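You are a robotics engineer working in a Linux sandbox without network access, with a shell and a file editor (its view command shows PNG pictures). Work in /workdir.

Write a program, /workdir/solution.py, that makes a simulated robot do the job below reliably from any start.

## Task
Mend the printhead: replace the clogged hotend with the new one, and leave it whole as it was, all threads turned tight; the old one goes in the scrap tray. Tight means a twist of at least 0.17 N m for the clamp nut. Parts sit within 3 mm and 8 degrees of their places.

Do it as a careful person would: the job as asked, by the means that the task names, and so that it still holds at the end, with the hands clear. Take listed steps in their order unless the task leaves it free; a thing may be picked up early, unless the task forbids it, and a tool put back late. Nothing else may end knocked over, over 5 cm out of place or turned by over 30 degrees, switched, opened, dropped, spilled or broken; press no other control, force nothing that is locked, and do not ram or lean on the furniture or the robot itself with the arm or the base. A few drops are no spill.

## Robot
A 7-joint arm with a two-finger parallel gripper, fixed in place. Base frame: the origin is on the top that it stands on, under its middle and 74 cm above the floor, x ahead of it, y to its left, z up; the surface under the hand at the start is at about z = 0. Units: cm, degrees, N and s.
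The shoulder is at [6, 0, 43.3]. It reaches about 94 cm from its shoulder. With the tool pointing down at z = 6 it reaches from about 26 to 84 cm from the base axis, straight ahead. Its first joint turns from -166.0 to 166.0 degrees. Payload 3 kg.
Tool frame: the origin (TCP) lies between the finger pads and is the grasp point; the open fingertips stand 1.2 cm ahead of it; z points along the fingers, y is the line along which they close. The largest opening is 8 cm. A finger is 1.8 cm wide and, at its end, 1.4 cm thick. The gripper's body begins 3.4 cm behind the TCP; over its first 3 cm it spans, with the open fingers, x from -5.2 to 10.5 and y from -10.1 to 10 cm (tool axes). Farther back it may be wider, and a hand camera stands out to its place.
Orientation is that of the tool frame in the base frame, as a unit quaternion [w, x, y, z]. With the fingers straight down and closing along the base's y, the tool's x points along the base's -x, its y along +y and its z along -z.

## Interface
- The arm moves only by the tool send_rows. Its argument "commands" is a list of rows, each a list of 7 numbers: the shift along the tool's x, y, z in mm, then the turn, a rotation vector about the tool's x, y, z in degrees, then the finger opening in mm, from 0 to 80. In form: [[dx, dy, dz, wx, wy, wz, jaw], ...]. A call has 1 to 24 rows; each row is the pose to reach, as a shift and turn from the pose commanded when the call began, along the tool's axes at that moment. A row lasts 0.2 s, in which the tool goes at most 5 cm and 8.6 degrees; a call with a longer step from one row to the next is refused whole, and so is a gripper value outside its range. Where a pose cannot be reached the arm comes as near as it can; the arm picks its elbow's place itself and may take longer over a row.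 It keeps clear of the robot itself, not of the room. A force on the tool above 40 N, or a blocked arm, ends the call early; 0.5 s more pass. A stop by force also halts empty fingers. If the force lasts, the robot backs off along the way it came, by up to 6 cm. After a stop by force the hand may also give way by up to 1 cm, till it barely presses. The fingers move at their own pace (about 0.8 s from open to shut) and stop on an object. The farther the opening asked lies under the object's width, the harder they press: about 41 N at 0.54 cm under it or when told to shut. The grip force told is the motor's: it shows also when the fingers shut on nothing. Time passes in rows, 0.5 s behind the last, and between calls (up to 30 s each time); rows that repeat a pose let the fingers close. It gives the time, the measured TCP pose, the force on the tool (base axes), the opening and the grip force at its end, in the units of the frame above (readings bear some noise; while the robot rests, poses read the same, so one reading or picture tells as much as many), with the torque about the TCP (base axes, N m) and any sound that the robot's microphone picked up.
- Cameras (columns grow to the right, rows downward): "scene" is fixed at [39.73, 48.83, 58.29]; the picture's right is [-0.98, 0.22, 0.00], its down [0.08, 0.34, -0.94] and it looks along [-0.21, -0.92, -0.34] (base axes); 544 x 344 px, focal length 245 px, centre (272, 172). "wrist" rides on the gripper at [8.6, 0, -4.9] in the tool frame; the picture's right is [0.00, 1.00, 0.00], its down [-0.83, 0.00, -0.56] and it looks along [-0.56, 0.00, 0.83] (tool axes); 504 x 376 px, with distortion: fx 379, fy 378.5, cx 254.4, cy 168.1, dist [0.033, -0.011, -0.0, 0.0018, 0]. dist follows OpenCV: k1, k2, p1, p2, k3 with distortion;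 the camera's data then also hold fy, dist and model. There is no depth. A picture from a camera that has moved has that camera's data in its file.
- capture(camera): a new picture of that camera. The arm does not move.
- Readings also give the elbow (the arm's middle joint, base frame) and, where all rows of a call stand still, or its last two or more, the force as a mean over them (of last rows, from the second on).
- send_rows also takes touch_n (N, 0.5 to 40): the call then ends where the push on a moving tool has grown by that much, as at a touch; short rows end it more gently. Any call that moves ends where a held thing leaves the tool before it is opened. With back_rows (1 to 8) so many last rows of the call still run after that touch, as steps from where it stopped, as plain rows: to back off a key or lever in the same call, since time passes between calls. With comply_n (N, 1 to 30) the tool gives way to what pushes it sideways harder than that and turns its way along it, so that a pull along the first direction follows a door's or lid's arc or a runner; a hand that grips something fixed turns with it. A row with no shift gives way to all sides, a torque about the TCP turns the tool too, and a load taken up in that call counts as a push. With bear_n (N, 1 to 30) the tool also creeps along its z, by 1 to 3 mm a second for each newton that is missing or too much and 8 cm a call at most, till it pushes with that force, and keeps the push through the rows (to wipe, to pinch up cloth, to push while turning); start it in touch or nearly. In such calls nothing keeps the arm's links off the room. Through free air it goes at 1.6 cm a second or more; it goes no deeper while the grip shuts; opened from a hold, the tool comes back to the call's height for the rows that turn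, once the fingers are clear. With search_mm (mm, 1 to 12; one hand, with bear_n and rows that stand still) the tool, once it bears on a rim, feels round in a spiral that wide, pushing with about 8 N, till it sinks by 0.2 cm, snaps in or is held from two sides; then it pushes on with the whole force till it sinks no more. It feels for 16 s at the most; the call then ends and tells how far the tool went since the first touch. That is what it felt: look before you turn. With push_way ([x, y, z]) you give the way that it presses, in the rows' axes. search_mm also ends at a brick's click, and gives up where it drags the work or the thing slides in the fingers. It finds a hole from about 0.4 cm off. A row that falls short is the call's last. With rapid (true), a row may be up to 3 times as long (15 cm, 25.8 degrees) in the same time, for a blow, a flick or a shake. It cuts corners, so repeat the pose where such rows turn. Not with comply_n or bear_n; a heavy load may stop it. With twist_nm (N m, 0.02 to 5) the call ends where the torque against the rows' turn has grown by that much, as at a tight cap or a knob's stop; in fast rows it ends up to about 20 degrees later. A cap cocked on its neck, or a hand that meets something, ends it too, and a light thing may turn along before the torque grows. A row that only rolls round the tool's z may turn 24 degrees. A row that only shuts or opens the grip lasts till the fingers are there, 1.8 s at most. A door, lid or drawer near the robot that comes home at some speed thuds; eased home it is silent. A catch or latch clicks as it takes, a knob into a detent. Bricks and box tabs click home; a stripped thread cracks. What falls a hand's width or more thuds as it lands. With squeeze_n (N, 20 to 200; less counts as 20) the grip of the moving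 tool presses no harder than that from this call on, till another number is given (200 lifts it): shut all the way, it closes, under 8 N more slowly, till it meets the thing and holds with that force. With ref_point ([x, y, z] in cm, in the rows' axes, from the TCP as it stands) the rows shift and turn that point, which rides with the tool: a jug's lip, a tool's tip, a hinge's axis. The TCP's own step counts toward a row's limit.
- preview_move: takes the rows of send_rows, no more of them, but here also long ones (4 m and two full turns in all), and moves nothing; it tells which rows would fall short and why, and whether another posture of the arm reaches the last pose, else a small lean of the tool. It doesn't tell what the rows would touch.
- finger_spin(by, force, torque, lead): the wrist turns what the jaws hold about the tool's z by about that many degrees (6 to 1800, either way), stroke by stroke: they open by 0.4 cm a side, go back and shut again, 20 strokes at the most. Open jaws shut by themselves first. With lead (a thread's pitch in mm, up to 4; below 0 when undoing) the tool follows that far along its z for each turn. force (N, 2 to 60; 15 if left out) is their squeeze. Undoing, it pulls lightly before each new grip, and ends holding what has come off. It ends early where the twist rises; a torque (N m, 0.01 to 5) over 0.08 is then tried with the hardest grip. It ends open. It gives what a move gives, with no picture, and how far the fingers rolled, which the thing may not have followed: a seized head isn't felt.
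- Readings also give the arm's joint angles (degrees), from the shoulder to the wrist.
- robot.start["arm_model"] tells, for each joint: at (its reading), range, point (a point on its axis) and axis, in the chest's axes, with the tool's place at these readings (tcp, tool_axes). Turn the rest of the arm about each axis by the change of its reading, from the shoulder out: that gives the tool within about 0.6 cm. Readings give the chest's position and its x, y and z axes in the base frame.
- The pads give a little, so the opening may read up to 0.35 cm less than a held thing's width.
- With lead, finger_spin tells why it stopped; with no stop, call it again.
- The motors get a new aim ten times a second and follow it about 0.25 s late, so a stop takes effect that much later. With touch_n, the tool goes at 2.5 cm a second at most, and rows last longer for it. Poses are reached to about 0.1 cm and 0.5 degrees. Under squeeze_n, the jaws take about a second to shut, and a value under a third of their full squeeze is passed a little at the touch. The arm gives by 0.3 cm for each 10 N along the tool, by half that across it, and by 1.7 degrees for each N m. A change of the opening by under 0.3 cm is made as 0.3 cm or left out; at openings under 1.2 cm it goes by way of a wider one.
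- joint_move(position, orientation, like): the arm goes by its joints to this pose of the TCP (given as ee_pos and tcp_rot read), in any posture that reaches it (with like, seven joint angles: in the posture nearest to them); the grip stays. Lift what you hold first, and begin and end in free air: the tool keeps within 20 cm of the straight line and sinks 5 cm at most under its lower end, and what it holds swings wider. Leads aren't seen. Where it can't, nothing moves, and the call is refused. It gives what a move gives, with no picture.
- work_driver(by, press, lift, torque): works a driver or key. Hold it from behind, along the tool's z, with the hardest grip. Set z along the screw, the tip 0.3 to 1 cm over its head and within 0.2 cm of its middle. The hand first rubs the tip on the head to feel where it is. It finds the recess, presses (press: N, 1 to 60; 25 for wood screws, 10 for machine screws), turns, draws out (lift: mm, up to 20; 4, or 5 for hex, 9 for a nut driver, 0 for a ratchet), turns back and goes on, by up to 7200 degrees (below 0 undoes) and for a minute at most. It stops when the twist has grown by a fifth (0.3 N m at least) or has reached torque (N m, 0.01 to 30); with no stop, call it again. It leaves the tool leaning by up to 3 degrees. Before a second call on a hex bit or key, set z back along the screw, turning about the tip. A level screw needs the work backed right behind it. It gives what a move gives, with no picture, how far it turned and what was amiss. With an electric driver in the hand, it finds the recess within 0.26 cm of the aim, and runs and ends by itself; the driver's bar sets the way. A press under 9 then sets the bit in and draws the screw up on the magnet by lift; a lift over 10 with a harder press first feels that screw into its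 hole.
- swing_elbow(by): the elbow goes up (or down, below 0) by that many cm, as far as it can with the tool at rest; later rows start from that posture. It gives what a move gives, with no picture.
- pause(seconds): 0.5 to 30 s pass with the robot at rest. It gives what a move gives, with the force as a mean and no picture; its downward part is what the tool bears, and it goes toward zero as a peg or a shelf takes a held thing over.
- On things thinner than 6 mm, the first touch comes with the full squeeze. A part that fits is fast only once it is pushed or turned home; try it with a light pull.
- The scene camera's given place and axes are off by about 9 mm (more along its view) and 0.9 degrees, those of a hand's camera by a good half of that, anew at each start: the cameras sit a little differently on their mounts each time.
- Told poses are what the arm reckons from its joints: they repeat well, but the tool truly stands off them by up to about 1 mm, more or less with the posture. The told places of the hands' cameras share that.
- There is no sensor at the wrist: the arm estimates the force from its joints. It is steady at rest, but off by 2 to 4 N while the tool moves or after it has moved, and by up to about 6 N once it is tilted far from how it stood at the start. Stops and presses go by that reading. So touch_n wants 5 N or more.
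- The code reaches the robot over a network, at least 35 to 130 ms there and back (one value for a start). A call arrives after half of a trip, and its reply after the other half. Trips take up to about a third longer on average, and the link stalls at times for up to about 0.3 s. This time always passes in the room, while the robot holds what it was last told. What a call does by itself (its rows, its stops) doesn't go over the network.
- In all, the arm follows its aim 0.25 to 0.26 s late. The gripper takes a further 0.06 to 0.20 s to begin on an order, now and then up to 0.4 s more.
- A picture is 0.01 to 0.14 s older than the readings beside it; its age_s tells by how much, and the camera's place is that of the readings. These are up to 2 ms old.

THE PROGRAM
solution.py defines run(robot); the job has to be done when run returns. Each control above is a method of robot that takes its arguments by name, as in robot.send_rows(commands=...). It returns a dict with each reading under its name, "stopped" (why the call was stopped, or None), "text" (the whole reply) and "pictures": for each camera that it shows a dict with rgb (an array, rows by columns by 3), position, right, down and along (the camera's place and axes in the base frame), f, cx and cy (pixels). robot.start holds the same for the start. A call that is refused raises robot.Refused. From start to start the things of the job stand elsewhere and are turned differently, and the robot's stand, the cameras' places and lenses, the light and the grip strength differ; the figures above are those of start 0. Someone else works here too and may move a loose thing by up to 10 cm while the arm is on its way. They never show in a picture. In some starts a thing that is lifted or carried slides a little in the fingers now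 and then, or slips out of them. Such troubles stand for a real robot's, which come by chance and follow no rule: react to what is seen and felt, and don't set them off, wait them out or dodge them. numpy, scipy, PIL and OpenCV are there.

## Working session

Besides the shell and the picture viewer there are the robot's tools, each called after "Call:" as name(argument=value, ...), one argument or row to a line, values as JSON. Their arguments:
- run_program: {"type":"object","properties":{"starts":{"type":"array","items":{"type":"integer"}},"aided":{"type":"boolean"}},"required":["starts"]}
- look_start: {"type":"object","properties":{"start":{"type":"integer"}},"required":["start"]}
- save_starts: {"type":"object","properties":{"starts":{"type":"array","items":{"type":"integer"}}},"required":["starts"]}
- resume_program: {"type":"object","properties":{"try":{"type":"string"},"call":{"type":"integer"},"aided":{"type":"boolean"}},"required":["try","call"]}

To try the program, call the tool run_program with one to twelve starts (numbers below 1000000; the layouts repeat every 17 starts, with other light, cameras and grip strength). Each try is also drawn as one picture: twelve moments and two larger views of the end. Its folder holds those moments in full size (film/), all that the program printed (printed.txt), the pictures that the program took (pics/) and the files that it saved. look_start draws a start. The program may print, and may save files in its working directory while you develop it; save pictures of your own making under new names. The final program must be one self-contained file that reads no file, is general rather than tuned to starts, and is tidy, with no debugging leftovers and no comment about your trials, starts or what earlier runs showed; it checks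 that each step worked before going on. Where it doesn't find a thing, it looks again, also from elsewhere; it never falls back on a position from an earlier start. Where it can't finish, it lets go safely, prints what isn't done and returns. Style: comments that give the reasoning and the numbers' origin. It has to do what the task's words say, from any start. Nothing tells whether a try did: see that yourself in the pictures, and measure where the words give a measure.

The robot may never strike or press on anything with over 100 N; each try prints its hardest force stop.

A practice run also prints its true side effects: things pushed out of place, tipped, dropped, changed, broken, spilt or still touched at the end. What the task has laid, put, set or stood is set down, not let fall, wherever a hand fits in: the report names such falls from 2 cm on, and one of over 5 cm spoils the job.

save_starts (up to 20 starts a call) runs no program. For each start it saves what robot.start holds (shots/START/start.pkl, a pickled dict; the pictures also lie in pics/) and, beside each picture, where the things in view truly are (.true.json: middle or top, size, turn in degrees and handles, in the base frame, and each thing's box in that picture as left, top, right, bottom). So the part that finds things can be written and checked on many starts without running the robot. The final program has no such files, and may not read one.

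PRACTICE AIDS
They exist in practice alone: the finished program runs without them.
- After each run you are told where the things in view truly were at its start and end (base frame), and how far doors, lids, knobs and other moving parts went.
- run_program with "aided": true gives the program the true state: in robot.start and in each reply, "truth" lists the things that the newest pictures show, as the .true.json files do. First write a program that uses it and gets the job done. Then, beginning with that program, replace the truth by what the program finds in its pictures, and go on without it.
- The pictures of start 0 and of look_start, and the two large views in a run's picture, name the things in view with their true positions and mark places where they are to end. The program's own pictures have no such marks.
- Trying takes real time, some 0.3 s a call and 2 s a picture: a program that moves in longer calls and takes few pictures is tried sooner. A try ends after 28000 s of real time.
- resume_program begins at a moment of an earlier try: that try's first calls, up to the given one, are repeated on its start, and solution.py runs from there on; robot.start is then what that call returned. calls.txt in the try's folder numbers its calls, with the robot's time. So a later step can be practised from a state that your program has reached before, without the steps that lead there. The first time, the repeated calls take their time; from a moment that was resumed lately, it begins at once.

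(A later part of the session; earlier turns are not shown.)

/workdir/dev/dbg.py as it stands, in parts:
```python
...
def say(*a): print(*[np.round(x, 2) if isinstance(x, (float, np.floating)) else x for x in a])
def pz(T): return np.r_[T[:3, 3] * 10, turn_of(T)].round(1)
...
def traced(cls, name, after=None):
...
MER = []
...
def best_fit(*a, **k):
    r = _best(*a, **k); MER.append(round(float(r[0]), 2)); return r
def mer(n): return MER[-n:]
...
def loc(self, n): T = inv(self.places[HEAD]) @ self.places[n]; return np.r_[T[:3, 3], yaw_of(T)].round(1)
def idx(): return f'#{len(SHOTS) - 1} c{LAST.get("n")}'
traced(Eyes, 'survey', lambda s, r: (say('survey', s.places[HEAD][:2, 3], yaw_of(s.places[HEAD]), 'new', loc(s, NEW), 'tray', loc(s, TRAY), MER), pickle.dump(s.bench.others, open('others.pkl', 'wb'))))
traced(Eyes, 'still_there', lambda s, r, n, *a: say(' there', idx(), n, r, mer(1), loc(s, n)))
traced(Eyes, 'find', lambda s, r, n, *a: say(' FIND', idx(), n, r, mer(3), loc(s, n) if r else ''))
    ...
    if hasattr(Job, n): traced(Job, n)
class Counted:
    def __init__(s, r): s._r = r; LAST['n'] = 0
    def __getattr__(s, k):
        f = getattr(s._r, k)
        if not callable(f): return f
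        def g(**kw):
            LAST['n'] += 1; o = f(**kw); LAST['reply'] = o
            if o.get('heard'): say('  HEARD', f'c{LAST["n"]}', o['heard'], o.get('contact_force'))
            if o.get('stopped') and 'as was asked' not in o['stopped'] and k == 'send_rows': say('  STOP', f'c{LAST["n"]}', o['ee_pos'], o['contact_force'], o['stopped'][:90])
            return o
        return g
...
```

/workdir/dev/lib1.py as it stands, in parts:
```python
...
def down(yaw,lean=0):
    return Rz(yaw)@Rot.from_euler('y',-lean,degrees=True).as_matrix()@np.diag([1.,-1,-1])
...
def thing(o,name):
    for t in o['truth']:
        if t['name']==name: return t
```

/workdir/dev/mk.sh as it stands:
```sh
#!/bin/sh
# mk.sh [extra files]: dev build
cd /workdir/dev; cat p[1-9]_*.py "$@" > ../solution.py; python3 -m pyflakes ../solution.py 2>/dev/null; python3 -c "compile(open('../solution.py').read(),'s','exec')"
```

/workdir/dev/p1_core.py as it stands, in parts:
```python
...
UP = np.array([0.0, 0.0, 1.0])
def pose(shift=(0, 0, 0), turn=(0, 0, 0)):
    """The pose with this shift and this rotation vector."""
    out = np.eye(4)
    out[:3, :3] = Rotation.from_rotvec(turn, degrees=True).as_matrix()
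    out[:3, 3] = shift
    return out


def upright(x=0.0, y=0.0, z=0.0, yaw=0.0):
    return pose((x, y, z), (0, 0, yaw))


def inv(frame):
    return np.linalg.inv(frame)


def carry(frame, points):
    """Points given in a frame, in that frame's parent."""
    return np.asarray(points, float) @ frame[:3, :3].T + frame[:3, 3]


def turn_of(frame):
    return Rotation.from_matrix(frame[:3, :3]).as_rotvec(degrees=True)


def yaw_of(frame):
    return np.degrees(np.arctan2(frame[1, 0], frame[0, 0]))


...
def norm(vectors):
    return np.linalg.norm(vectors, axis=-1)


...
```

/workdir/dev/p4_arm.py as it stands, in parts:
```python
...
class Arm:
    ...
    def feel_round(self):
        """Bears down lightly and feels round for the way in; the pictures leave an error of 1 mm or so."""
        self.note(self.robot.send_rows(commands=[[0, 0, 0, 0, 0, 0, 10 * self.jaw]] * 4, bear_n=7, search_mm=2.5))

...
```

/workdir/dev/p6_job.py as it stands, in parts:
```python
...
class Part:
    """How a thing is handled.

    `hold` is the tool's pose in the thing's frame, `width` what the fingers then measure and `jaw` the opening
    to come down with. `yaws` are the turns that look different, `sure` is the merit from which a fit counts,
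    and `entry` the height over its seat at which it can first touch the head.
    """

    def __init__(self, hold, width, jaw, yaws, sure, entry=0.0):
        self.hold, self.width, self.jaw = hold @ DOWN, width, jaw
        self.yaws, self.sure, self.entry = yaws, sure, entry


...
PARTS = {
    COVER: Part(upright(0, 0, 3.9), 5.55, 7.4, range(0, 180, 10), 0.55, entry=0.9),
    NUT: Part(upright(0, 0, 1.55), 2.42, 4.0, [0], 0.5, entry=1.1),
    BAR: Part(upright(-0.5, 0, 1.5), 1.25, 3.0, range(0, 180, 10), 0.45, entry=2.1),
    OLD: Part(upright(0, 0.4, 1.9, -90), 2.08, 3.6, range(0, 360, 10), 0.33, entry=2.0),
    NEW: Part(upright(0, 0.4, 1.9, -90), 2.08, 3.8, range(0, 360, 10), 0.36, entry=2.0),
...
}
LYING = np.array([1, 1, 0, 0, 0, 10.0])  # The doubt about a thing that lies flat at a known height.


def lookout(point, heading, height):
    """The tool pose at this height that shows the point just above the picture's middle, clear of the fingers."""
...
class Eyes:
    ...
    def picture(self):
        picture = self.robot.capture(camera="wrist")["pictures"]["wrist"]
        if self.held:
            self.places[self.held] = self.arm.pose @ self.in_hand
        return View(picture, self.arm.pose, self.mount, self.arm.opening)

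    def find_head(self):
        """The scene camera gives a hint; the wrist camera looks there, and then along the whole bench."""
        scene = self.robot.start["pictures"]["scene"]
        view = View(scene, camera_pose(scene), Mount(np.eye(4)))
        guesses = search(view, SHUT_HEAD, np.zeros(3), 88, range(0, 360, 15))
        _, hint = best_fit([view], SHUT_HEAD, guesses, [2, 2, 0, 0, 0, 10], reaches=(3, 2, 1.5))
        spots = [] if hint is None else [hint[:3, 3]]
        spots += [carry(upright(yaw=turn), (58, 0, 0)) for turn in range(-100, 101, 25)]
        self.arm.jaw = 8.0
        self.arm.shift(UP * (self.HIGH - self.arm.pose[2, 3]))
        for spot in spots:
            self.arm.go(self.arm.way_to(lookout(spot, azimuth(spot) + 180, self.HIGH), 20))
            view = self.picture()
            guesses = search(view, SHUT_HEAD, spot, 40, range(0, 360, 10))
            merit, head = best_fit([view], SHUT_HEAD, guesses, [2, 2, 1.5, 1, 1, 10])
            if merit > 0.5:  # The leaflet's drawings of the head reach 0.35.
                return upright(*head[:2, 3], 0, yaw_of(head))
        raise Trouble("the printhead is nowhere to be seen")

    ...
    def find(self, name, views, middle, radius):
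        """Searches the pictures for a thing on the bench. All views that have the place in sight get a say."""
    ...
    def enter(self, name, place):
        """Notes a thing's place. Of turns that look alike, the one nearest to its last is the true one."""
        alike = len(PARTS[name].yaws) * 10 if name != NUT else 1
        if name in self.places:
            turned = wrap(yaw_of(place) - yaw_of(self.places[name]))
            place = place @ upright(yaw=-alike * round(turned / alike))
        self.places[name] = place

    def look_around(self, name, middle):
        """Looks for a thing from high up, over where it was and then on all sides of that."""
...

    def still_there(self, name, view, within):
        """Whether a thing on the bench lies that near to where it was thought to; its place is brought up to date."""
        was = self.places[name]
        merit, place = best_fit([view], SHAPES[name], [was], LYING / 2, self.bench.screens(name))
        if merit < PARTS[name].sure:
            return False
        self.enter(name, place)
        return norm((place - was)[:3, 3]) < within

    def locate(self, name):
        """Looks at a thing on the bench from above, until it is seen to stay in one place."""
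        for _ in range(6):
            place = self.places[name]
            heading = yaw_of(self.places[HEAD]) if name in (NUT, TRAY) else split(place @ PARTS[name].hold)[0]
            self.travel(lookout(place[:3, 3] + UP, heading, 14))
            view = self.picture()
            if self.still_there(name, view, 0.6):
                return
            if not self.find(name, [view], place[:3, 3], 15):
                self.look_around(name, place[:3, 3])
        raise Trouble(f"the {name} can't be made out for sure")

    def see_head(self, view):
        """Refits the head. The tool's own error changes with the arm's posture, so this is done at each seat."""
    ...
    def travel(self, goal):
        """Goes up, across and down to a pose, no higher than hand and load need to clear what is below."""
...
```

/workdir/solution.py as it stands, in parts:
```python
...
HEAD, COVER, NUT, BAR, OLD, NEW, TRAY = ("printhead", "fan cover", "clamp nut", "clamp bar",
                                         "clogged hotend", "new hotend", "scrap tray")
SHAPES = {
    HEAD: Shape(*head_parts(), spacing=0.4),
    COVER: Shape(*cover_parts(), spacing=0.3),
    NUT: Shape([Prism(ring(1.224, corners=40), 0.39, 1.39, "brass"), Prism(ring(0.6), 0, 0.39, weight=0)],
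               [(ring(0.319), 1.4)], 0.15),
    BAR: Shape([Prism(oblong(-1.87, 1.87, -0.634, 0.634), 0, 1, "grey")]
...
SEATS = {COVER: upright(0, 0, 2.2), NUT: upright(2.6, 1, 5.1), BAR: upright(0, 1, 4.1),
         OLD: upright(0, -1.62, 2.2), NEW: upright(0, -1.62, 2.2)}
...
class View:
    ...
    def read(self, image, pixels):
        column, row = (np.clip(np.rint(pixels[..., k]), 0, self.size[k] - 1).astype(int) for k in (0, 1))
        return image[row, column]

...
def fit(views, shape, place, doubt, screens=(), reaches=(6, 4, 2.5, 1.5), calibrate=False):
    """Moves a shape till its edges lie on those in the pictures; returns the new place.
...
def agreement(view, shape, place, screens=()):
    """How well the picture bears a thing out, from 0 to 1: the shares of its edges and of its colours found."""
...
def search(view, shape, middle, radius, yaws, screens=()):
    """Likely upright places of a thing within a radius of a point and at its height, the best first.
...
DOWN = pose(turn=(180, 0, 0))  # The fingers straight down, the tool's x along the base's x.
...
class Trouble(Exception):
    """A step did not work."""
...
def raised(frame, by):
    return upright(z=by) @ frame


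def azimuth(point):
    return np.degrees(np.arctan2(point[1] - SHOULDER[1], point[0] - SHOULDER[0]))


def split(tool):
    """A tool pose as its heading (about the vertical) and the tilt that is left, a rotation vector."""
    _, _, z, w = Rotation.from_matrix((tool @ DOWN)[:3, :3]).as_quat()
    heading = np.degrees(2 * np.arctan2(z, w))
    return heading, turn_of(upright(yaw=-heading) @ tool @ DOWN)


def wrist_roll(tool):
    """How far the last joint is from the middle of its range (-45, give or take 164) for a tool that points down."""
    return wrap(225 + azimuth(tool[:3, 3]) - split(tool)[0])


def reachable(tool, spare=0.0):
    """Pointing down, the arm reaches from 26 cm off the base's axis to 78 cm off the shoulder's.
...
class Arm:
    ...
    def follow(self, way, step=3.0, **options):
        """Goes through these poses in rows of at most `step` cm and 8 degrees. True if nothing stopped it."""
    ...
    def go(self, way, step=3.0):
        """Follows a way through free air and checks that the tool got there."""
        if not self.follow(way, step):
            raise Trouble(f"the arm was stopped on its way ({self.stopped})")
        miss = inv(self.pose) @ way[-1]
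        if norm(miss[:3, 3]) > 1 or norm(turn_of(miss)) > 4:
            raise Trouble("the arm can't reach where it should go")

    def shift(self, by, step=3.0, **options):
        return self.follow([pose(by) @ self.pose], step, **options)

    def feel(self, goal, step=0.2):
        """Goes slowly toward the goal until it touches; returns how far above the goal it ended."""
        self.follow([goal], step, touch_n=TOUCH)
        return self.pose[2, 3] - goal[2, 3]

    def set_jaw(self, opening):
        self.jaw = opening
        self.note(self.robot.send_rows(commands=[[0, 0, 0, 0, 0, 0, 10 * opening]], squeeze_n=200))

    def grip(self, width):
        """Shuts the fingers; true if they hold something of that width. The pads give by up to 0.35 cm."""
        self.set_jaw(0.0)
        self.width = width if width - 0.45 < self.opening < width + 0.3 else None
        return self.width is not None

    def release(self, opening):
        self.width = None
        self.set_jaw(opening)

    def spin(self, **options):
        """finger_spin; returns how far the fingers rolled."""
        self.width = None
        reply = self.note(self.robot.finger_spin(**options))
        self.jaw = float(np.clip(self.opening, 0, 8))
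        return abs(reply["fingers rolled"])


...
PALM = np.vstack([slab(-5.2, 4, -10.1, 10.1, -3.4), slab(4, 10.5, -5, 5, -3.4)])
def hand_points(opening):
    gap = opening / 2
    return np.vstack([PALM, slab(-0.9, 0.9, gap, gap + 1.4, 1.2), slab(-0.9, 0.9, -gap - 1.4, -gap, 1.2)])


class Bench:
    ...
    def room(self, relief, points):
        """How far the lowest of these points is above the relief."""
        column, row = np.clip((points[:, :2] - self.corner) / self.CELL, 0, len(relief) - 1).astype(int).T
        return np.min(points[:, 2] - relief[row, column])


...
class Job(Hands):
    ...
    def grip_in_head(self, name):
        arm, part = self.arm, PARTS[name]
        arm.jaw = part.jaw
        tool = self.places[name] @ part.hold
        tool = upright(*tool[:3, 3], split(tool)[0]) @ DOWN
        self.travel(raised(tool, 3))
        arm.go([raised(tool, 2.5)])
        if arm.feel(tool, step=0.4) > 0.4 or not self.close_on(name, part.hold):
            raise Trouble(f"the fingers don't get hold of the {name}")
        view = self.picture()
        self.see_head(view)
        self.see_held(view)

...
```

View /workdir/pics/m.png

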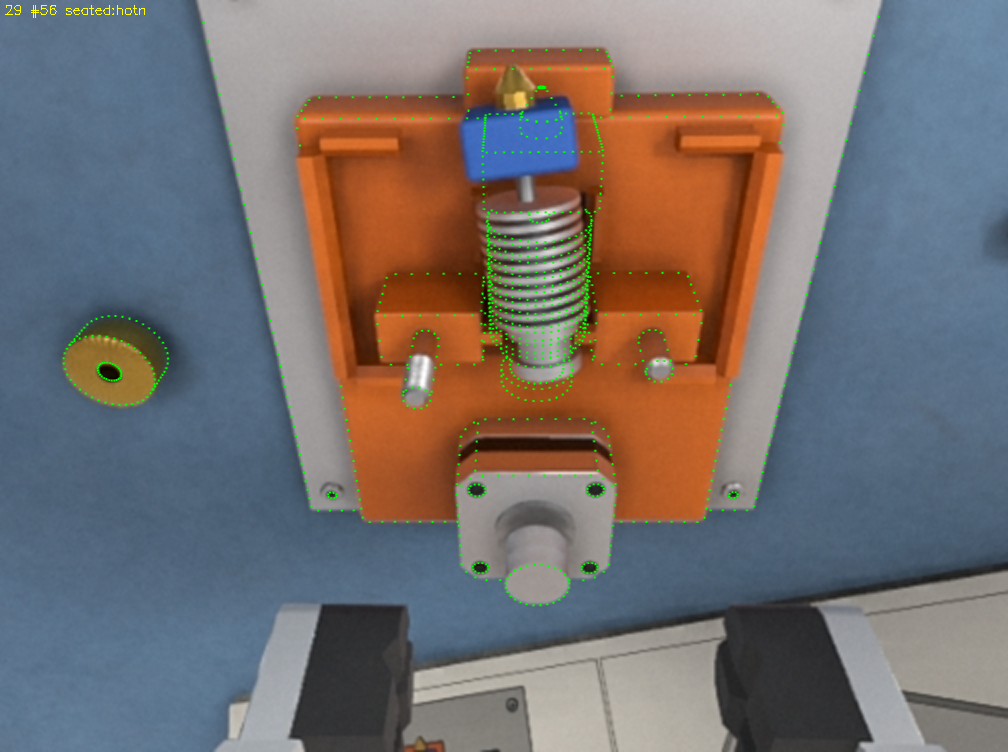

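```bash
cd /workdir/dev
python3 - <<'EOF'
def sub(f, a, b, n=1):
    s = open(f).read(); assert s.count(a) >= 1, (f, a); s = s.replace(a, b) if n == 0 else s.replace(a, b, n); open(f, 'w').write(s)
f='p6_job.py'
sub(f, '''    to come down with. `yaws` are the turns that look different, `sure` is the merit from which a fit counts,
    and `entry` the height over its seat at which it can first touch the head.
    """

    def __init__(self, hold, width, jaw, yaws, sure, entry=0.0):
        self.hold, self.width, self.jaw = hold @ DOWN, width, jaw
        self.yaws, self.sure, self.entry = yaws, sure, entry
''', '''    to come down with. `yaws` are the turns that look different and `sure` is the merit from which a fit counts.
    At `entry` over its seat it can first touch the head; below `home` it is past all that it could perch on.
    """

    def __init__(self, hold, width, jaw, yaws, sure, entry=0.0, home=0.3):
        self.hold, self.width, self.jaw = hold @ DOWN, width, jaw
        self.yaws, self.sure, self.entry, self.home = yaws, sure, entry, home
''')
sub(f, "[0], 0.5, entry=1.1),", "[0], 0.5, entry=1.1, home=0.9),")
sub(f, '''# The doubt about a thing that lies flat at a known height.
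''', '''# The doubt about a thing that lies flat at a known height,
ASKEW = np.array([1, 1, 1, 15, 15, 15.0])  # and about one that may lie anyhow.


def slant(place):
    return np.degrees(np.arccos(np.clip(place[2, 2], -1, 1)))
''')
sub(f, '''    def still_there(self''', '''    def find_askew(self, name):
        """Finds a part that may lie at any height and slant. One picture leaves its distance open; three settle it."""
        shape, part, screens = SHAPES[name], PARTS[name], self.bench.screens(name)
        head, spot = self.places[HEAD], self.places[name][:3, 3] * (1, 1, 0)
        views = [self.look_at(spot + 3 * UP, yaw_of(head) + turn, 18) for turn in (-80, 0, 80)]
        guesses = [head @ SEATS[name]]
        for z in np.arange(0, SEATS[name][2, 3] + 2.5):
            guesses += [guess for view in views for guess in search(view, shape, spot + z * UP, 8, part.yaws, screens)[:2]]
        merit, place = best_fit(views, shape, guesses, ASKEW * (1, 1, 1, 1, 1, name != NUT), screens)
        if merit < 0.7 * part.sure:  # One view in three may be blocked.
            self.look_around(name, spot)
        elif place[2, 3] < 0.25 and slant(place) < 6:
            self.enter(name, upright(*place[:2, 3], 0, yaw_of(place)))
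        else:
            self.enter(name, place)

    def still_there(self''')
sub(f, '''    def find_head(self):''', '''    def look_at(self, point, heading, height):
        self.travel(lookout(point, heading, height))
        return self.picture()

    def find_head(self):''')
sub(f, '''            self.travel(lookout(place[:3, 3] + UP, heading, 14))
            view = self.picture()
            if self.still_there(name, view, 0.6):
                return
            if not self.find(name, [view], place[:3, 3], 15):
                self.look_around(name, place[:3, 3])
''', '''            view = self.look_at(place[:3, 3] + UP, heading, 14)
            if self.still_there(name, view, 0.6):
                return
            if self.find(name, [view], place[:3, 3], 15):
                continue
            if name == TRAY:
                self.look_around(name, place[:3, 3])
            else:
                self.find_askew(name)
''')
EOF
cat > p7_job.py <<'EOF'


class Hands(Eyes):
    """Picks the parts up and puts them down."""

    def __init__(self, robot):
        super().__init__(robot)
        self.first_hold = None  # `in_hand` as it was seen right after the grip.

    def hand_room(self, relief, tool):
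        return self.bench.room(relief, carry(tool, PALM))

    def grasps(self, name):
        """Ways to take a thing from where it lies, as (tool pose, hold), the best first.

        The usual hold comes first. Where the hand has no room or reach for it, it is turned round or leant.
        On a thing that lies aslant the pads should close along a level line, so as not to wrench it.
        """
        part, place = PARTS[name], self.places[name]
        relief, found = self.bench.relief(name), []
        for turn in range(-180, 180, 30) if name == NUT else (0, 180):
            hold = part.hold @ upright(yaw=turn)
            usual = place @ hold
            level = upright(*usual[:3, 3], split(usual)[0]) @ DOWN
            for lean in (0, -12, 12, -24, 24):
                tool = raised(level @ pose(turn=(0, lean, 0)), 0.01 * abs(lean))
                fingertips = self.bench.room(relief, carry(tool, hand_points(part.jaw)[len(PALM):]))
                cramped = max(0.3 - self.hand_room(relief, tool), 0) + max(-fingertips, 0)
                cost = abs(turn) / 180 + abs(lean) / 12 + 3 * cramped + 5 * abs(usual[2, 1]) + 30 * (not reachable(tool))
                found.append((cost, tool, hold))
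        return [entry[1:] for entry in sorted(found, key=lambda entry: entry[0])]

    def close_on(self, name, hold):
        """Grips a thing; true if it is held."""
        if not self.arm.grip(PARTS[name].width):
            return False
        # The pads centre the thing and square it up; its shift along them and its pitch stay as they were.
        off = inv(self.arm.pose) @ self.places[name] @ hold
        self.held, self.first_hold = name, None
        self.in_hand = pose(off[:3, 3] * (1, 0, 1), turn_of(off) * (0, 1, 0))
        self.in_hand = self.in_hand @ inv(PARTS[name].hold if name == NUT else hold)  # The nut is round.
        return True

    def see_held(self, view):
        """Measures where along the pads the thing sits. To this camera a slide toward the tips looks the same."""
        name, tool = self.held, self.arm.pose
        shape, screens = SHAPES[name], self.bench.screens(name)
        doubt = np.r_[np.abs(self.in_hand[:3, :3].T).round() @ (0.2, 0.02, 0), 0, 0, 0]
        shifts = np.array([0, -0.25, 0.25, -0.5, 0.5, -0.8, 0.8])
        places = [fit([view], shape, tool @ upright(x) @ self.in_hand, doubt, screens, (8, 5, 3, 2, 1.5)) for x in shifts]
        merits = [agreement(view, shape, place, screens)[0] for place in places]
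        self.places[name] = places[np.argmax(merits - 0.08 * (shifts != 0))]  # A slide has to be plain to count.
        self.in_hand = inv(tool) @ self.places[name]
        if self.first_hold is None:
            self.first_hold = self.in_hand

    def well_held(self):
        """Whether the thing is in the usual hold and hasn't slid. At rest its measured place varies by 0.3 mm."""
        off = self.in_hand @ PARTS[self.held].hold
        return norm(off[:3, 3]) < 0.45 and norm(turn_of(off)) < 3 and norm((self.in_hand - self.first_hold)[:3, 3]) < 0.1

    def let_go(self, rise=4.0):
        """Opens the fingers by just enough, and draws them back along their own line."""
        name, self.held = self.held, None
        self.places[name] = self.arm.pose @ self.in_hand
        self.arm.release(PARTS[name].jaw)
        self.arm.go([self.arm.pose @ pose((0, 0, -rise))], step=1.0)

    def pick_up(self, name):
        """Takes hold of a loose thing. It may be moved while the hand comes, so it is watched to the last."""
        arm, blocked = self.arm, 0
        for _ in range(8):
            self.locate(name)
            tool, hold = self.grasps(name)[blocked]
            grasp = inv(self.places[name]) @ tool
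            arm.jaw = PARTS[name].jaw
            self.travel(raised(tool, 3))
            if not self.still_there(name, self.picture(), 0.3):
                continue
            tool = self.places[name] @ grasp
            arm.go([raised(tool, 2.5)])
            if arm.feel(tool, step=0.4) > 0.4:
                blocked += 1
            elif self.close_on(name, hold):
                self.see_held(self.picture())
                return
            arm.release(PARTS[name].jaw)
            arm.go([raised(tool, 5)], step=1.0)
        raise Trouble(f"the {name} can't be picked up")

    def parking(self, name):
        """The nearest place on bare bench where the held thing can be left and taken up again.

        Things are kept apart by their own size and the fingers'; the cover is tall enough to meet the hand's body.
        """
        head, shape = self.places[HEAD], SHAPES[name]
        ground, relief = self.bench.relief(name, margin=2.5), self.bench.relief(name, margin=1.5)
        loose = [place[:2, 3] for other, place in self.places.items() if other not in (name, HEAD) and place[2, 3] < 1]
        best, where = np.inf, None
        for x in range(-26, 27, 2):
            for y in range(-30, 9, 2):
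                place = head @ upright(x, y, 0)
                tools = place @ inv(self.in_hand), place @ PARTS[name].hold
                near = min((norm(place[:2, 3] - other) for other in loose), default=99)
                cost = norm((x, y)) + 3 * max((17 if name == COVER else 9) - near, 0)
                cost += 20 * (not reachable(tools[1], spare=8))
                if (cost < best and all(reachable(tool) and self.hand_room(relief, tool) > 0.5 for tool in tools)
                        and self.bench.room(ground, carry(place, shape.corners * (1, 1, 0))) >= 0):
                    best, where = cost, place
        if where is None:
            raise Trouble(f"there is no free spot for the {name}")
        return where

    def set_down(self, place):
        """Lowers the held thing to this place until it is felt to stand, and lets go.

        It may have slid down in the fingers, so the last 2 cm are made by feel.
        """
        arm, tool = self.arm, place @ inv(self.in_hand)
        self.travel(raised(tool, 2))
        if arm.feel(raised(tool, -1), step=0.3) > 2.5:
            raise Trouble(f"something is in the way of the {self.held}")
        self.let_go()

    def park(self):
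        name = self.held
        place = self.parking(name)
        self.set_down(place)
        self.places[name] = place
        self.locate(name)

    def recover(self):
        """After a slip: sets down whatever the fingers still pinch, and finds where the part has come to lie."""
        arm, name = self.arm, self.held
        self.places[name], self.held = arm.pose @ self.in_hand, None
        arm.set_jaw(0.0)
        if arm.opening > 0.3:
            arm.feel(raised(arm.pose, 1.5 - arm.pose[2, 3]), step=0.3)
            arm.release(PARTS[name].jaw)
        arm.shift(UP * 6, step=1.0)
        arm.jaw = 8.0
        self.find_askew(name)


class Job(Hands):
    """The steps of the repair. Each one is checked, and begun again from what is seen if it didn't work."""

    TRIES = 5

    def seat(self, name):
        return self.places[HEAD] @ SEATS[name]

    def off_seat(self, name):
        """How far a part is from its seat: sideways, upward and in degrees."""
        off = inv(self.seat(name)) @ self.places[name]
        return norm(off[:2, 3]), off[2, 3], slant(off) if name == NUT else norm(turn_of(off))

    def seated(self, name):
        """Looks whether a part sits in its seat: it must show there, and no better anywhere close by."""
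        tool = self.seat(name) @ PARTS[name].hold
        view = self.look_at(tool[:3, 3] - UP, split(tool)[0], 14)
        self.see_head(view)
        shape, seat, screens = SHAPES[name], self.seat(name), self.bench.screens(name)
        merit, _ = best_fit([view], shape, [seat], [0.05, 0.05, 0, 0, 0, 0.5], screens, (3, 2, 1.5))
        other, _ = best_fit([view], shape, [raised(seat, z) for z in (0, 0.5, 1)], [0.3, 0.3, 1, 8, 8, 3], screens)
        if merit < PARTS[name].sure or merit < 0.82 * other:  # More freedom alone gains a fit up to a tenth.
            self.find_askew(name)
            aside, above, turned = self.off_seat(name)
            if aside > 0.2 or above > 0.25 or turned > 4:
                return False
        self.places[name] = self.seat(name)
        return True

    def in_tray(self):
        inside = carry(inv(self.places[TRAY]) @ self.places[OLD], SHAPES[OLD].corners)
        return np.abs(inside[:, :2]).max() < 6.3 and inside[:, 2].mean() < 2.2  # Lying flat, its axis is 1.5 cm up.

    def grip_in_head(self, name):
        arm, part = self.arm, PARTS[name]
        arm.jaw = part.jaw
        tool = self.places[name] @ part.hold
        tool = upright(*tool[:3, 3], split(self.seat(name) @ part.hold)[0]) @ DOWN
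        self.travel(raised(tool, 3))
        arm.go([raised(tool, 2.5)])
        if arm.feel(tool, step=0.4) > 0.4 or not self.close_on(name, inv(self.places[name]) @ tool):
            raise Trouble(f"the fingers don't get hold of the {name}")

    def unscrew(self):
        """Turns the nut till it has come off; its thread has a pitch of 1 mm and is six turns long."""
        self.held = None
        for _ in range(6):
            self.arm.spin(by=-1800, force=30, lead=-1.0)
            if "come off" in self.arm.stopped:
                break
        else:
            raise Trouble("the clamp nut doesn't come off")
        tool = self.arm.pose
        self.places[NUT] = upright(*tool[:2, 3], SEATS[NUT][2, 3] + PARTS[NUT].entry, split(tool)[0])
        if not self.close_on(NUT, PARTS[NUT].hold):
            raise Trouble("the clamp nut is not in the fingers")

    def lift_out(self):
        """Lifts the held part straight up, till it is off whatever it may sit on or in."""
        name = self.held
        foot = (self.arm.pose @ self.in_hand)[2, 3]
        clear = SEATS[name][2, 3] + PARTS[name].entry + 0.7 if foot > 2 else 0
        if not self.arm.shift(UP * max(clear - foot, 1.5 if foot < 2 else 0.8), step=0.25):
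            raise Trouble(f"the {name} is stuck")

    def take(self, name):
        """Gets a part into the fingers, out of the head or from wherever else it lies."""
        aside, _, turned = self.off_seat(name)
        if aside > 0.3 or turned > 6:
            self.pick_up(name)
        else:
            self.grip_in_head(name)
            if name == NUT:
                self.unscrew()
            self.see_held(self.picture())
        self.lift_out()

    def scrap(self):
        """Lays the held hotend in the middle of the tray, leaning the hand as far as the reach calls for."""
        for _ in range(3):
            relief, middle = self.bench.relief(OLD), self.places[TRAY][:3, 3]
            found = []
            for turn in range(0, 360, 45):
                for lean in range(0, 33, 4):
                    # The nozzle points the camera's way and rises with it. The tray has 1.9 cm to spare at each end.
                    place = (upright(*middle, azimuth(middle)) @ upright(-min(lean / 8, 1.5), 0, 0, turn + 90)
                             @ pose(turn=(-lean, 0, 0)) @ upright(z=-1.1))
                    place = raised(place, 0.4 - carry(place, SHAPES[OLD].corners)[:, 2].min())
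                    tool = place @ inv(self.in_hand)
                    if reachable(tool) and self.hand_room(relief, tool) > 0.3:
                        found.append((lean + abs(wrist_roll(tool) - self.arm.roll) / 60, place))
            if not found:
                raise Trouble("the scrap tray is out of reach")
            place = min(found, key=lambda entry: entry[0])[1]
            self.travel(raised(place, 4) @ inv(self.in_hand))
            if self.still_there(TRAY, self.picture(), 0.8):
                break
            self.locate(TRAY)
            if norm(self.places[TRAY][:3, 3] - middle) < 0.8:
                break
        self.set_down(place)
        self.find_askew(OLD)

    def remove(self, name):
        """Takes a part off the head: the clogged hotend to the tray, any other to the bench."""
        self.seated(name)
        for _ in range(self.TRIES):
            try:
                self.take(name)
                if name == OLD:
                    self.scrap()
                else:
                    self.park()
            except Slipped:
                self.recover()
            if self.in_tray() if name == OLD else self.places[name][2, 3] < 0.2:
                return
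        raise Trouble(f"the {name} keeps slipping")

    def line_up(self, name, height):
        """Brings the held part over its seat, going by pictures that show both. Returns the tool's pose at the seat."""
        goal = self.seat(name) @ inv(self.in_hand)
        for _ in range(3):
            self.travel(raised(goal, height))
            view = self.picture()
            self.see_head(view)
            self.see_held(view)
            goal = self.seat(name) @ inv(self.in_hand)
            if norm((goal - self.arm.pose)[:2, 3]) < 0.1:
                break
        return goal

    def insert(self, name):
        """Lowers the held part into its seat; true if it went in. The seats leave about 0.6 mm of play."""
        arm, part = self.arm, PARTS[name]
        # The cover has to pass over the clamp, 4.3 cm high, before it comes to its guides.
        for height in [5] * (name == COVER) + [part.entry + 0.5]:
            if not self.well_held():
                return False
            goal = self.line_up(name, height)
        if not self.well_held():
            return False
        arm.go([raised(goal, part.entry + 0.5)])
        arm.heard = ""
        arm.feel(raised(goal, -0.5), step=0.1)
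        for _ in range(2):
            if arm.pose[2, 3] - goal[2, 3] > part.home:
                arm.feel_round()
        return arm.pose[2, 3] - goal[2, 3] < part.home

    def tighten(self):
        """Runs the nut down its thread and pulls it tight; true if that was felt and seen.

        The wrist reads a twist only roughly, so it is asked for half as much again as the 0.17 N m needed.
        A last short turn makes sure: at 0.3 N m or so the pads slide on the knurl, which spares the thread.
        """
        arm, turned = self.arm, 0
        hold = self.seat(NUT) @ PARTS[NUT].hold
        self.held, self.places[NUT] = None, self.seat(NUT)
        for _ in range(5):
            turned += arm.spin(by=1800, force=30, lead=1.0, torque=0.25)
            if arm.stopped:
                break
            arm.shift(hold[:3, 3] + UP * max(0.65 - turned / 3600, 0.05) - arm.pose[:3, 3])  # The strokes drift.
        tight = "twist" in arm.stopped
        arm.release(PARTS[NUT].jaw)
        arm.shift(UP * 3, step=1.0)
        if not (self.seated(NUT) and tight):
            return False
        self.grip_in_head(NUT)
        arm.follow([arm.pose @ upright(yaw=15)])
        self.let_go()
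        if "crack" in arm.heard:
            raise Trouble("the clamp's thread cracked")
        return True

    def snap(self):
        """Presses the cover till its clips are heard to take; they need up to 25 N. Each step adds some 2.5 N."""
        arm = self.arm
        for _ in range(16):
            if "snap" in arm.heard or arm.push > 32:
                break
            arm.shift(-UP * 0.12)
        for _ in range(16):
            if arm.push < 6:
                break
            arm.shift(UP * 0.12)
        self.let_go()
        return self.seated(COVER) and "snap" in arm.heard

    def install(self, name):
        """Puts a part into the head and makes it fast. If it doesn't go in, it is set down and gripped anew."""
        for _ in range(self.TRIES):
            try:
                self.take(name)
                if not self.insert(name):
                    self.lift_out()
                    self.park()
                elif name == NUT:
                    if self.tighten():
                        return
                elif name == COVER:
                    if self.snap():
                        return
                else:
                    self.let_go()
                    if self.seated(name):
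                        return
            except Slipped:
                self.recover()
        raise Trouble(f"the {name} doesn't go home")

    def stand_clear(self):
        """Sets down what is still held, on the bench or else where it is, and lifts the open hand away."""
        arm = self.arm
        try:
            if self.held:
                self.lift_out()
                self.park()
        except (Trouble, self.robot.Refused):
            arm.width = None
            arm.feel(raised(arm.pose, 1.5 - arm.pose[2, 3]), step=0.3)
        arm.release(max(arm.jaw, min(arm.opening + 1.5, 8)))
        arm.shift(UP * max(25 - arm.pose[2, 3], 0), step=2.0)


def run(robot):
    job = Job(robot)
    steps = [("find the things", job.survey),
             *((f"take out the {name}", partial(job.remove, name)) for name in (COVER, NUT, BAR, OLD)),
             *((f"put in the {name}", partial(job.install, name)) for name in (NEW, BAR, NUT, COVER))]
    try:
        while steps:
            steps[0][1]()
            steps.pop(0)
        print("The new hotend is in, the clamp is tight, the cover is on and the old hotend lies in the tray.")
    except (Trouble, robot.Refused) as trouble:
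        print(f"Stopped, because {trouble}. Not done: {'; '.join(what for what, _ in steps)}.")
    job.stand_clear()
EOF
sed -i '1i from functools import partial\n' p1_core.py
python3 - <<'EOF'
s=open('dbg.py').read()
a=s.index("traced(Eyes, 'still_there'"); b=s.index("class Counted")
s=s[:a]+'''traced(Eyes, 'still_there', lambda s, r, n, *a: (r and MER[-1] > PARTS[n].sure + 0.08) or say(' there', idx(), n, r, mer(1), loc(s, n)))
traced(Eyes, 'find', lambda s, r, n, *a: TAG[1] == 'survey' or say(' FIND', idx(), n, r, mer(3), loc(s, n) if r else ''))
traced(Eyes, 'find_askew', lambda s, r, n: say(' ASKEW', idx(), n, mer(1), pz(inv(s.places[HEAD]) @ s.places[n])))
traced(Hands, 'see_held', lambda s, r, *a: s.well_held() or say(' HELD', idx(), s.held, 'hand', pz(s.in_hand @ PARTS[s.held].hold), 'first', pz(s.first_hold @ PARTS[s.held].hold)))
traced(Job, 'seated', lambda s, r, n: (r and MER[-2] > PARTS[n].sure + 0.08 and MER[-2] > .87 * MER[-1]) or say(' seated', idx(), n, r, mer(2)))
traced(Arm, 'feel', lambda s, r, *a: (TAG[-2][:6] == 'insert' and say(' insert', TAG[-2][7:], f'c{LAST.get("n")}', r - .5)) or (TAG[-2][:4] in ('park', 'scra') and abs(r - 1.03) > .15 and say(' DOWN', TAG[1], idx(), r - 1)))
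traced(Arm, 'spin', lambda s, r: s.stopped and say(' spin', f'c{LAST.get("n")}', r, s.pose[2, 3], s.stopped[:60]))
traced(Job, 'insert', lambda s, r, n: r or say(' NOT IN', idx(), n, pz(inv(s.seat(n)) @ s.arm.pose @ s.in_hand)))
for n in ('remove', 'install', 'unscrew', 'scrap', 'line_up', 'park', 'pick_up', 'locate', 'tighten', 'snap', 'recover'):
    traced(Job, n)
'''+s[b:]
s=s.replace("'as was asked' not in o['stopped'] and k","'as was asked' not in o['stopped'] and 'it sank' not in o['stopped'] and k").replace("say('  STOP', f'c{LAST[\"n\"]}',","say('  STOP', '/'.join(TAG[1:]), f'c{LAST[\"n\"]}',").replace("o['stopped'][:90]","o['stopped'][:60]")
s=s.replace("'tray', loc(s, TRAY), MER)","'tray', loc(s, TRAY))")
open('dbg.py','w').write(s)
EOF
./mk.sh dbg.py; grep -n "Refused" -r /workdir/runs/00*/solution.py | head -3
```

```text
(no output)
```

```bash
cd /workdir/dev
python3 - <<'EOF'
def sub(f, a, b, n=1):
    s = open(f).read(); assert s.count(a) >= 1, (f, a); s = s.replace(a, b) if n == 0 else s.replace(a, b, n); open(f, 'w').write(s)
sub('p7_job.py','not self.close_on(name, inv(self.places[name]) @ tool)','not self.close_on(name, part.hold)')
sub('dbg.py','if not callable(f): return f','if not callable(f) or isinstance(f, type): return f')
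sub('dbg.py',"say('  HEARD', f'c{LAST[\"n\"]}', o['heard'], o.get('contact_force'))","say('  HEARD', f'c{LAST[\"n\"]}', o['heard'], o.get('contact_force')[2])")
EOF
./mk.sh dbg.py; python3 -m pyflakes ../solution.py
```

```text
python3.13: No module named pyflakes
```

Call:
run_program(
  starts=[20,21,40,41,42,43],
)

```text
start 20: the program ran to its end; ended at 432 s after 112 calls; force stops 0; side effects: none; picture: runs/016_start20/film.png
truly, at the start (base frame, cm): new hotend middle [50.1, 10.0, 1.1], turned -108.0 degrees; fan cover middle [61.5, 16.3, 5.1], turned -135.0 degrees; clogged hotend middle [60.3, 17.4, 3.3], turned -135.0 degrees; scrap tray top [83.4, 35.4, 0.4], turned -135.0 degrees; printhead leaflet middle [73.3, -10.5, 13.3], turned -137.0 degrees
truly, at the end (base frame, cm): new hotend middle [50.1, 10.0, 1.1], turned -108.0 degrees; clamp bar middle [54.1, 3.8, 0.5], turned -135.0 degrees; clamp nut middle [46.0, 17.8, 0.7], turned 39.0 degrees; fan cover middle [53.1, 27.7, 2.9], turned -135.0 degrees; clogged hotend middle [44.7, 2.2, 1.1], turned -138.0 degrees; scrap tray top [83.4, 35.4, 0.4], turned -135.0 degrees; printhead leaflet middle [73.3, -10.5, 13.3], turned -137.0 degrees
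survey [61.43 16.19] -135.12 new [12.4 -3.6  0.  27.1] tray [ -29.1    2.6    0.  -179.7]
  HEARD c23 pop -1.7
 seated #10 c31 clamp nut True [0.54, 0.58]
 spin c38 360.0 7.79 it has come off its thread and is still held
 there #12 c48 clamp nut True [0.56] [  9.9 -12.    0.   -0.1]
 there #18 c74 scrap tray False [0.34] [ -29.1    2.5    0.  -179.6]
 there #19 c77 scrap tray False [0.35] [ -28.9    1.9    0.  -179.9]
 FIND #19 c77 scrap tray False [0.34, 0.35, 0.35] 
 FIND #20 c80 scrap tray True [0.35, 0.35, 0.37] [-27.7   2.1   0.  -90.6]
 there #21 c82 scrap tray False [0.32] [-27.7   2.1   0.  -90.6]
 FIND #21 c82 scrap tray False [0.37, 0.32, 0.35] 
 FIND #22 c85 scrap tray True [0.32, 0.35, 0.37] [-28.9   2.2   0.  179.9]
 there #23 c87 scrap tray False [0.34] [-28.9   2.2   0.  179.9]
 FIND #23 c87 scrap tray False [0.37, 0.34, 0.32] 
 FIND #24 c90 scrap tray True [0.34, 0.32, 0.41] [ -29.     2.7    0.  -177.7]
 there #25 c92 scrap tray False [0.36] [-28.9   1.9   0.  180. ]
 FIND #25 c92 scrap tray True [0.41, 0.36, 0.35] [-28.9   1.9   0.  180. ]
 there #26 c94 scrap tray False [0.35] [-28.9   1.9   0.  180. ]
 FIND #26 c94 scrap tray False [0.35, 0.35, 0.34] 
 FIND #27 c97 scrap tray True [0.35, 0.34, 0.41] [ -28.8    1.8    0.  -178.5]
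 there #28 c99 scrap tray False [0.34] [ -28.8    1.8    0.  -178.5]
 FIND #28 c99 scrap tray False [0.41, 0.34, 0.35] 
 FIND #29 c102 scrap tray True [0.34, 0.35, 0.38] [-28.4   2.1   0.  -90.1]
Stopped, because the scrap tray can't be made out for sure. Not done: take out the clogged hotend; put in the new hotend; put in the clamp bar; put in the clamp nut; put in the fan cover.
 DOWN park #29 c106 0.87

start 21: the program ran to its end; ended at 745 s after 205 calls; force stops 0; side effects: none; picture: runs/016_start21/film.png
truly, at the start (base frame, cm): new hotend middle [21.7, 36.8, 1.1], turned -59.0 degrees; fan cover middle [27.0, 50.0, 5.1], turned -90.0 degrees; scrap tray top [29.0, 79.0, 0.4], turned -90.0 degrees; printhead leaflet middle [55.2, 56.4, 13.3], turned -95.0 degrees; test cube middle [61.0, 10.0, 1.3], turned -70.0 degrees
truly, at the end (base frame, cm): new hotend middle [25.4, 49.9, 3.3], turned -87.0 degrees; fan cover middle [27.0, 50.0, 5.1], turned -90.0 degrees; clogged hotend middle [29.1, 77.9, 1.5], turned 161.0 degrees; scrap tray top [29.0, 79.0, 0.4], turned -90.0 degrees; printhead leaflet middle [55.2, 56.4, 13.3], turned -95.0 degrees; scrap tray middle [29.0, 79.0, 1.3], turned -90.0 degrees
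survey [27.02 50.01] -90.09 new [13.2 -5.2  0.  31.2] tray [ -29.2    2.5    0.  -179. ]
  HEARD c23 pop -2.6
 spin c38 530.0 7.75 it has come off its thread and is still held
 DOWN remove:barc #14 c58 -0.16
 there #18 c74 scrap tray True [0.37] [ -29.4    1.9    0.  -179.9]
 ASKEW #21 c85 clogged hotend [0.62] [-279.2   19.3    3.7   -2.9   -1.6 -109. ]
 insert hotn c101 1.07
 HELD #31 c117 clamp bar hand [ 2.2  0.1 -0.   0.   0.2 -0. ] first [ 0.2  0.1  0.  -0.   0.2 -0. ]
 HELD #32 c119 clamp bar hand [ 3.4  0.2 -0.   0.   0.2 -0. ] first [ 0.2  0.1  0.  -0.   0.2 -0. ]
 HELD #33 c121 clamp bar hand [ 3.4  0.3 -0.  -0.   0.2  0. ] first [ 0.2  0.1  0.  -0.   0.2 -0. ]
 NOT IN #33 c121 clamp bar [ 0.1 -0.3 25.8  0.2 -0.2 -0.3]
 DOWN install:barc #33 c124 0.32
 insert barc c142 0.03
 insert nutc c159 0.69
 spin c164 240.0 6.75 the twist at the wrist rose to the torque asked for
 insert covf c190 0.12
  HEARD c196 snap 17.5
The new hotend is in, the clamp is tight, the cover is on and the old hotend lies in the tray.

start 40: the program ran to its end; ended at 753 s after 206 calls; force stops 0; side effects: none; picture: runs/016_start40/film.png
truly, at the start (base frame, cm): new hotend middle [37.2, 5.8, 1.1], turned -117.0 degrees; fan cover middle [54.4, 16.3, 5.1], turned -135.0 degrees; scrap tray top [76.4, 35.4, 0.4], turned -135.0 degrees; printhead leaflet middle [65.6, -3.8, 13.3], turned -140.0 degrees
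truly, at the end (base frame, cm): new hotend middle [53.3, 17.5, 3.3], turned -135.0 degrees; fan cover middle [54.4, 16.3, 5.1], turned -135.0 degrees; clogged hotend middle [76.0, 34.7, 1.5], turned 116.0 degrees; scrap tray top [76.4, 35.4, 0.4], turned -135.0 degrees; printhead leaflet middle [65.6, -3.8, 13.3], turned -140.0 degrees; scrap tray middle [76.4, 35.4, 1.3], turned -135.0 degrees
survey [54.44 16.28] -134.89 new [19.5 -4.8  0.  18.3] tray [ -29.3    2.6    0.  -179.8]
  HEARD c23 pop -2.7
 seated #10 c31 clamp nut True [0.54, 0.56]
 spin c38 360.0 7.68 it has come off its thread and is still held
 there #18 c74 scrap tray False [0.31] [ -29.2    2.5    0.  -179.7]
 ASKEW #22 c89 clogged hotend [0.48] [-282.2   21.4    4.5    0.1   -0.1 -109. ]
 insert hotn c104 0.04
 insert barc c122 0.05
 there #34 c130 clamp nut False [0.48] [12.1 -2.   0.  -0.2]
 there #36 c134 clamp nut False [0.48] [12.1 -2.   0.  -0.4]
 there #38 c138 clamp nut False [0.5] [12.1 -2.   0.  -0.4]
 there #40 c142 clamp nut False [0.48] [12.1 -2.   0.  -0.3]
 there #42 c146 clamp nut True [0.51] [12.1 -2.   0.  -0.3]
 insert nutc c155 0.67
 spin c160 198.0 6.74 the twist at the wrist rose to the torque asked for
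 seated #45 c164 clamp nut True [0.53, 0.56]
 insert covf c190 0.4
  HEARD c196 snap 15.3
The new hotend is in, the clamp is tight, the cover is on and the old hotend lies in the tray.

start 41: the program ran to its end; ended at 724 s after 189 calls; force stops 0; side effects: none; picture: runs/016_start41/film.png
truly, at the start (base frame, cm): new hotend middle [43.7, 12.0, 1.1], turned -122.0 degrees; fan cover middle [58.0, 19.8, 5.1], turned -135.0 degrees; clogged hotend middle [56.8, 21.0, 3.3], turned -135.0 degrees; scrap tray top [79.9, 38.9, 0.4], turned -135.0 degrees
truly, at the end (base frame, cm): new hotend middle [56.8, 21.0, 3.3], turned -135.0 degrees; fan cover middle [58.0, 19.8, 5.1], turned -135.0 degrees; clogged hotend middle [79.5, 37.9, 1.5], turned 127.0 degrees; scrap tray top [79.9, 38.9, 0.4], turned -135.0 degrees; printhead leaflet middle [74.5, 0.4, 13.3], turned -149.0 degrees; scrap tray middle [79.9, 38.9, 1.3], turned -135.0 degrees
survey [57.94 19.82] -134.79 new [15.6 -4.5  0.  13.6] tray [ -29.3    2.5    0.  -179.5]
  HEARD c23 pop 0.6
 spin c38 360.0 7.77 it has come off its thread and is still held
 there #18 c75 scrap tray True [0.39] [-29.4   1.7   0.  179.9]
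 ASKEW #21 c86 clogged hotend [0.58] [-280.5   24.4    3.3   -1.6   -1.2  -97.9]
 insert hotn c101 0.09
 there #28 c109 clamp bar False [0.0] [24.  -2.   0.   0.2]
 there #29 c111 clamp bar False [0.0] [24.  -2.   0.   0.2]
 FIND #29 c111 clamp bar True [0.0, 0.0, 0.73] [16.4 -4.8  0.  -1.5]
 insert barc c125 0.05
 insert nutc c144 0.64
 spin c149 541.0 6.74 the twist at the wrist rose to the torque asked for
 insert covf c175 0.09
  HEARD c180 snap 13.1
The new hotend is in, the clamp is tight, the cover is on and the old hotend lies in the tray.

start 42: the program ran to its end; ended at 677 s after 182 calls; force stops 0; side effects: none; picture: runs/016_start42/film.png
truly, at the start (base frame, cm): new hotend middle [28.2, -31.0, 1.1], turned 155.0 degrees; fan cover middle [50.0, -22.0, 5.1], turned 180.0 degrees; clogged hotend middle [50.0, -20.4, 3.3], turned 180.0 degrees; scrap tray top [79.0, -24.0, 0.4], turned 180.0 degrees
truly, at the end (base frame, cm): new hotend middle [50.0, -20.3, 3.3], turned 180.0 degrees; fan cover middle [50.0, -22.0, 5.1], turned 180.0 degrees; clogged hotend middle [78.9, -24.5, 1.5], turned 69.0 degrees; scrap tray top [79.0, -24.0, 0.4], turned -180.0 degrees; printhead leaflet middle [54.6, -48.9, 13.3], turned -172.0 degrees; scrap tray middle [79.0, -24.0, 1.3], turned -180.0 degrees
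survey [ 50.   -21.99] 179.94 new [ 21.7   8.9   0.  -25.1] tray [ -29.3    2.5    0.  -179.3]
  HEARD c23 pop -0.2
 seated #10 c31 clamp nut True [0.57, 0.61]
 spin c38 360.0 7.72 it has come off its thread and is still held
 there #18 c74 scrap tray True [0.37] [ -29.6    2.2    0.  -180. ]
 ASKEW #21 c85 clogged hotend [0.58] [-289.1   24.5    3.4   -0.8    0.  -110.3]
 insert hotn c100 0.01
 insert barc c118 -0.0
 insert nutc c135 0.63
 spin c140 198.0 6.65 the twist at the wrist rose to the torque asked for
 insert covf c166 0.14
  HEARD c172 snap 18.2
The new hotend is in, the clamp is tight, the cover is on and the old hotend lies in the tray.

start 43: the program ran to its end; ended at 756 s after 217 calls; force stops 0; side effects: none; picture: runs/016_start43/film.png
truly, at the start (base frame, cm): new hotend middle [35.0, -9.3, 1.1], turned -163.0 degrees; fan cover middle [47.4, 9.2, 5.1], turned -135.0 degrees; clogged hotend middle [46.2, 10.4, 3.3], turned -135.0 degrees; scrap tray top [69.3, 28.3, 0.4], turned -135.0 degrees; scrap tray middle [69.3, 28.3, 1.3], turned -135.0 degrees
truly, at the end (base frame, cm): new hotend middle [46.3, 10.4, 3.3], turned 135.0 degrees; fan cover middle [47.4, 9.2, 5.1], turned -135.0 degrees; clogged hotend middle [69.9, 28.3, 1.5], turned -66.0 degrees; scrap tray top [69.3, 28.3, 0.4], turned -135.0 degrees; printhead leaflet middle [58.7, -12.8, 13.3], turned -130.0 degrees; scrap tray middle [69.3, 28.3, 1.3], turned -135.0 degrees
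survey [47.32  9.19] -134.93 new [ 21.8   4.3   0.  -27.9] tray [ -29.3    2.4    0.  -179.6]
  HEARD c23 pop -0.7
 spin c38 540.0 7.71 it has come off its thread and is still held
 there #18 c72 scrap tray False [0.31] [ -29.2    2.5    0.  -179.7]
 ASKEW #22 c84 clogged hotend [0.51] [-293.3   24.5    3.3   -0.8    0.9   68.9]
  STOP install:hotn/insert:hotn/line_up:hotn c96 [35.14, -9.67, 13.57] [1.7, 1.3, 0.9] stopped in row 5: the held thing left the tool; the commande
 ASKEW #28 c104 new hotend [0.61] [240.   81.9   0.    0.    0.   25.9]
 HELD #31 c113 new hotend hand [ 1.9  0.2  1.4  0.  23.6 -0. ] first [ 1.9  0.2  1.4  0.  23.6 -0. ]
 NOT IN #31 c114 new hotend [240.   97.8  -6.6  -0.    0.   24.9]
 insert hotn c135 0.02
 insert barc c153 0.08
 insert nutc c170 0.65
 spin c175 135.0 6.8 the twist at the wrist rose to the torque asked for
 insert covf c201 0.1
  HEARD c207 snap 20.0
The new hotend is in, the clamp is tight, the cover is on and the old hotend lies in the tray.
```

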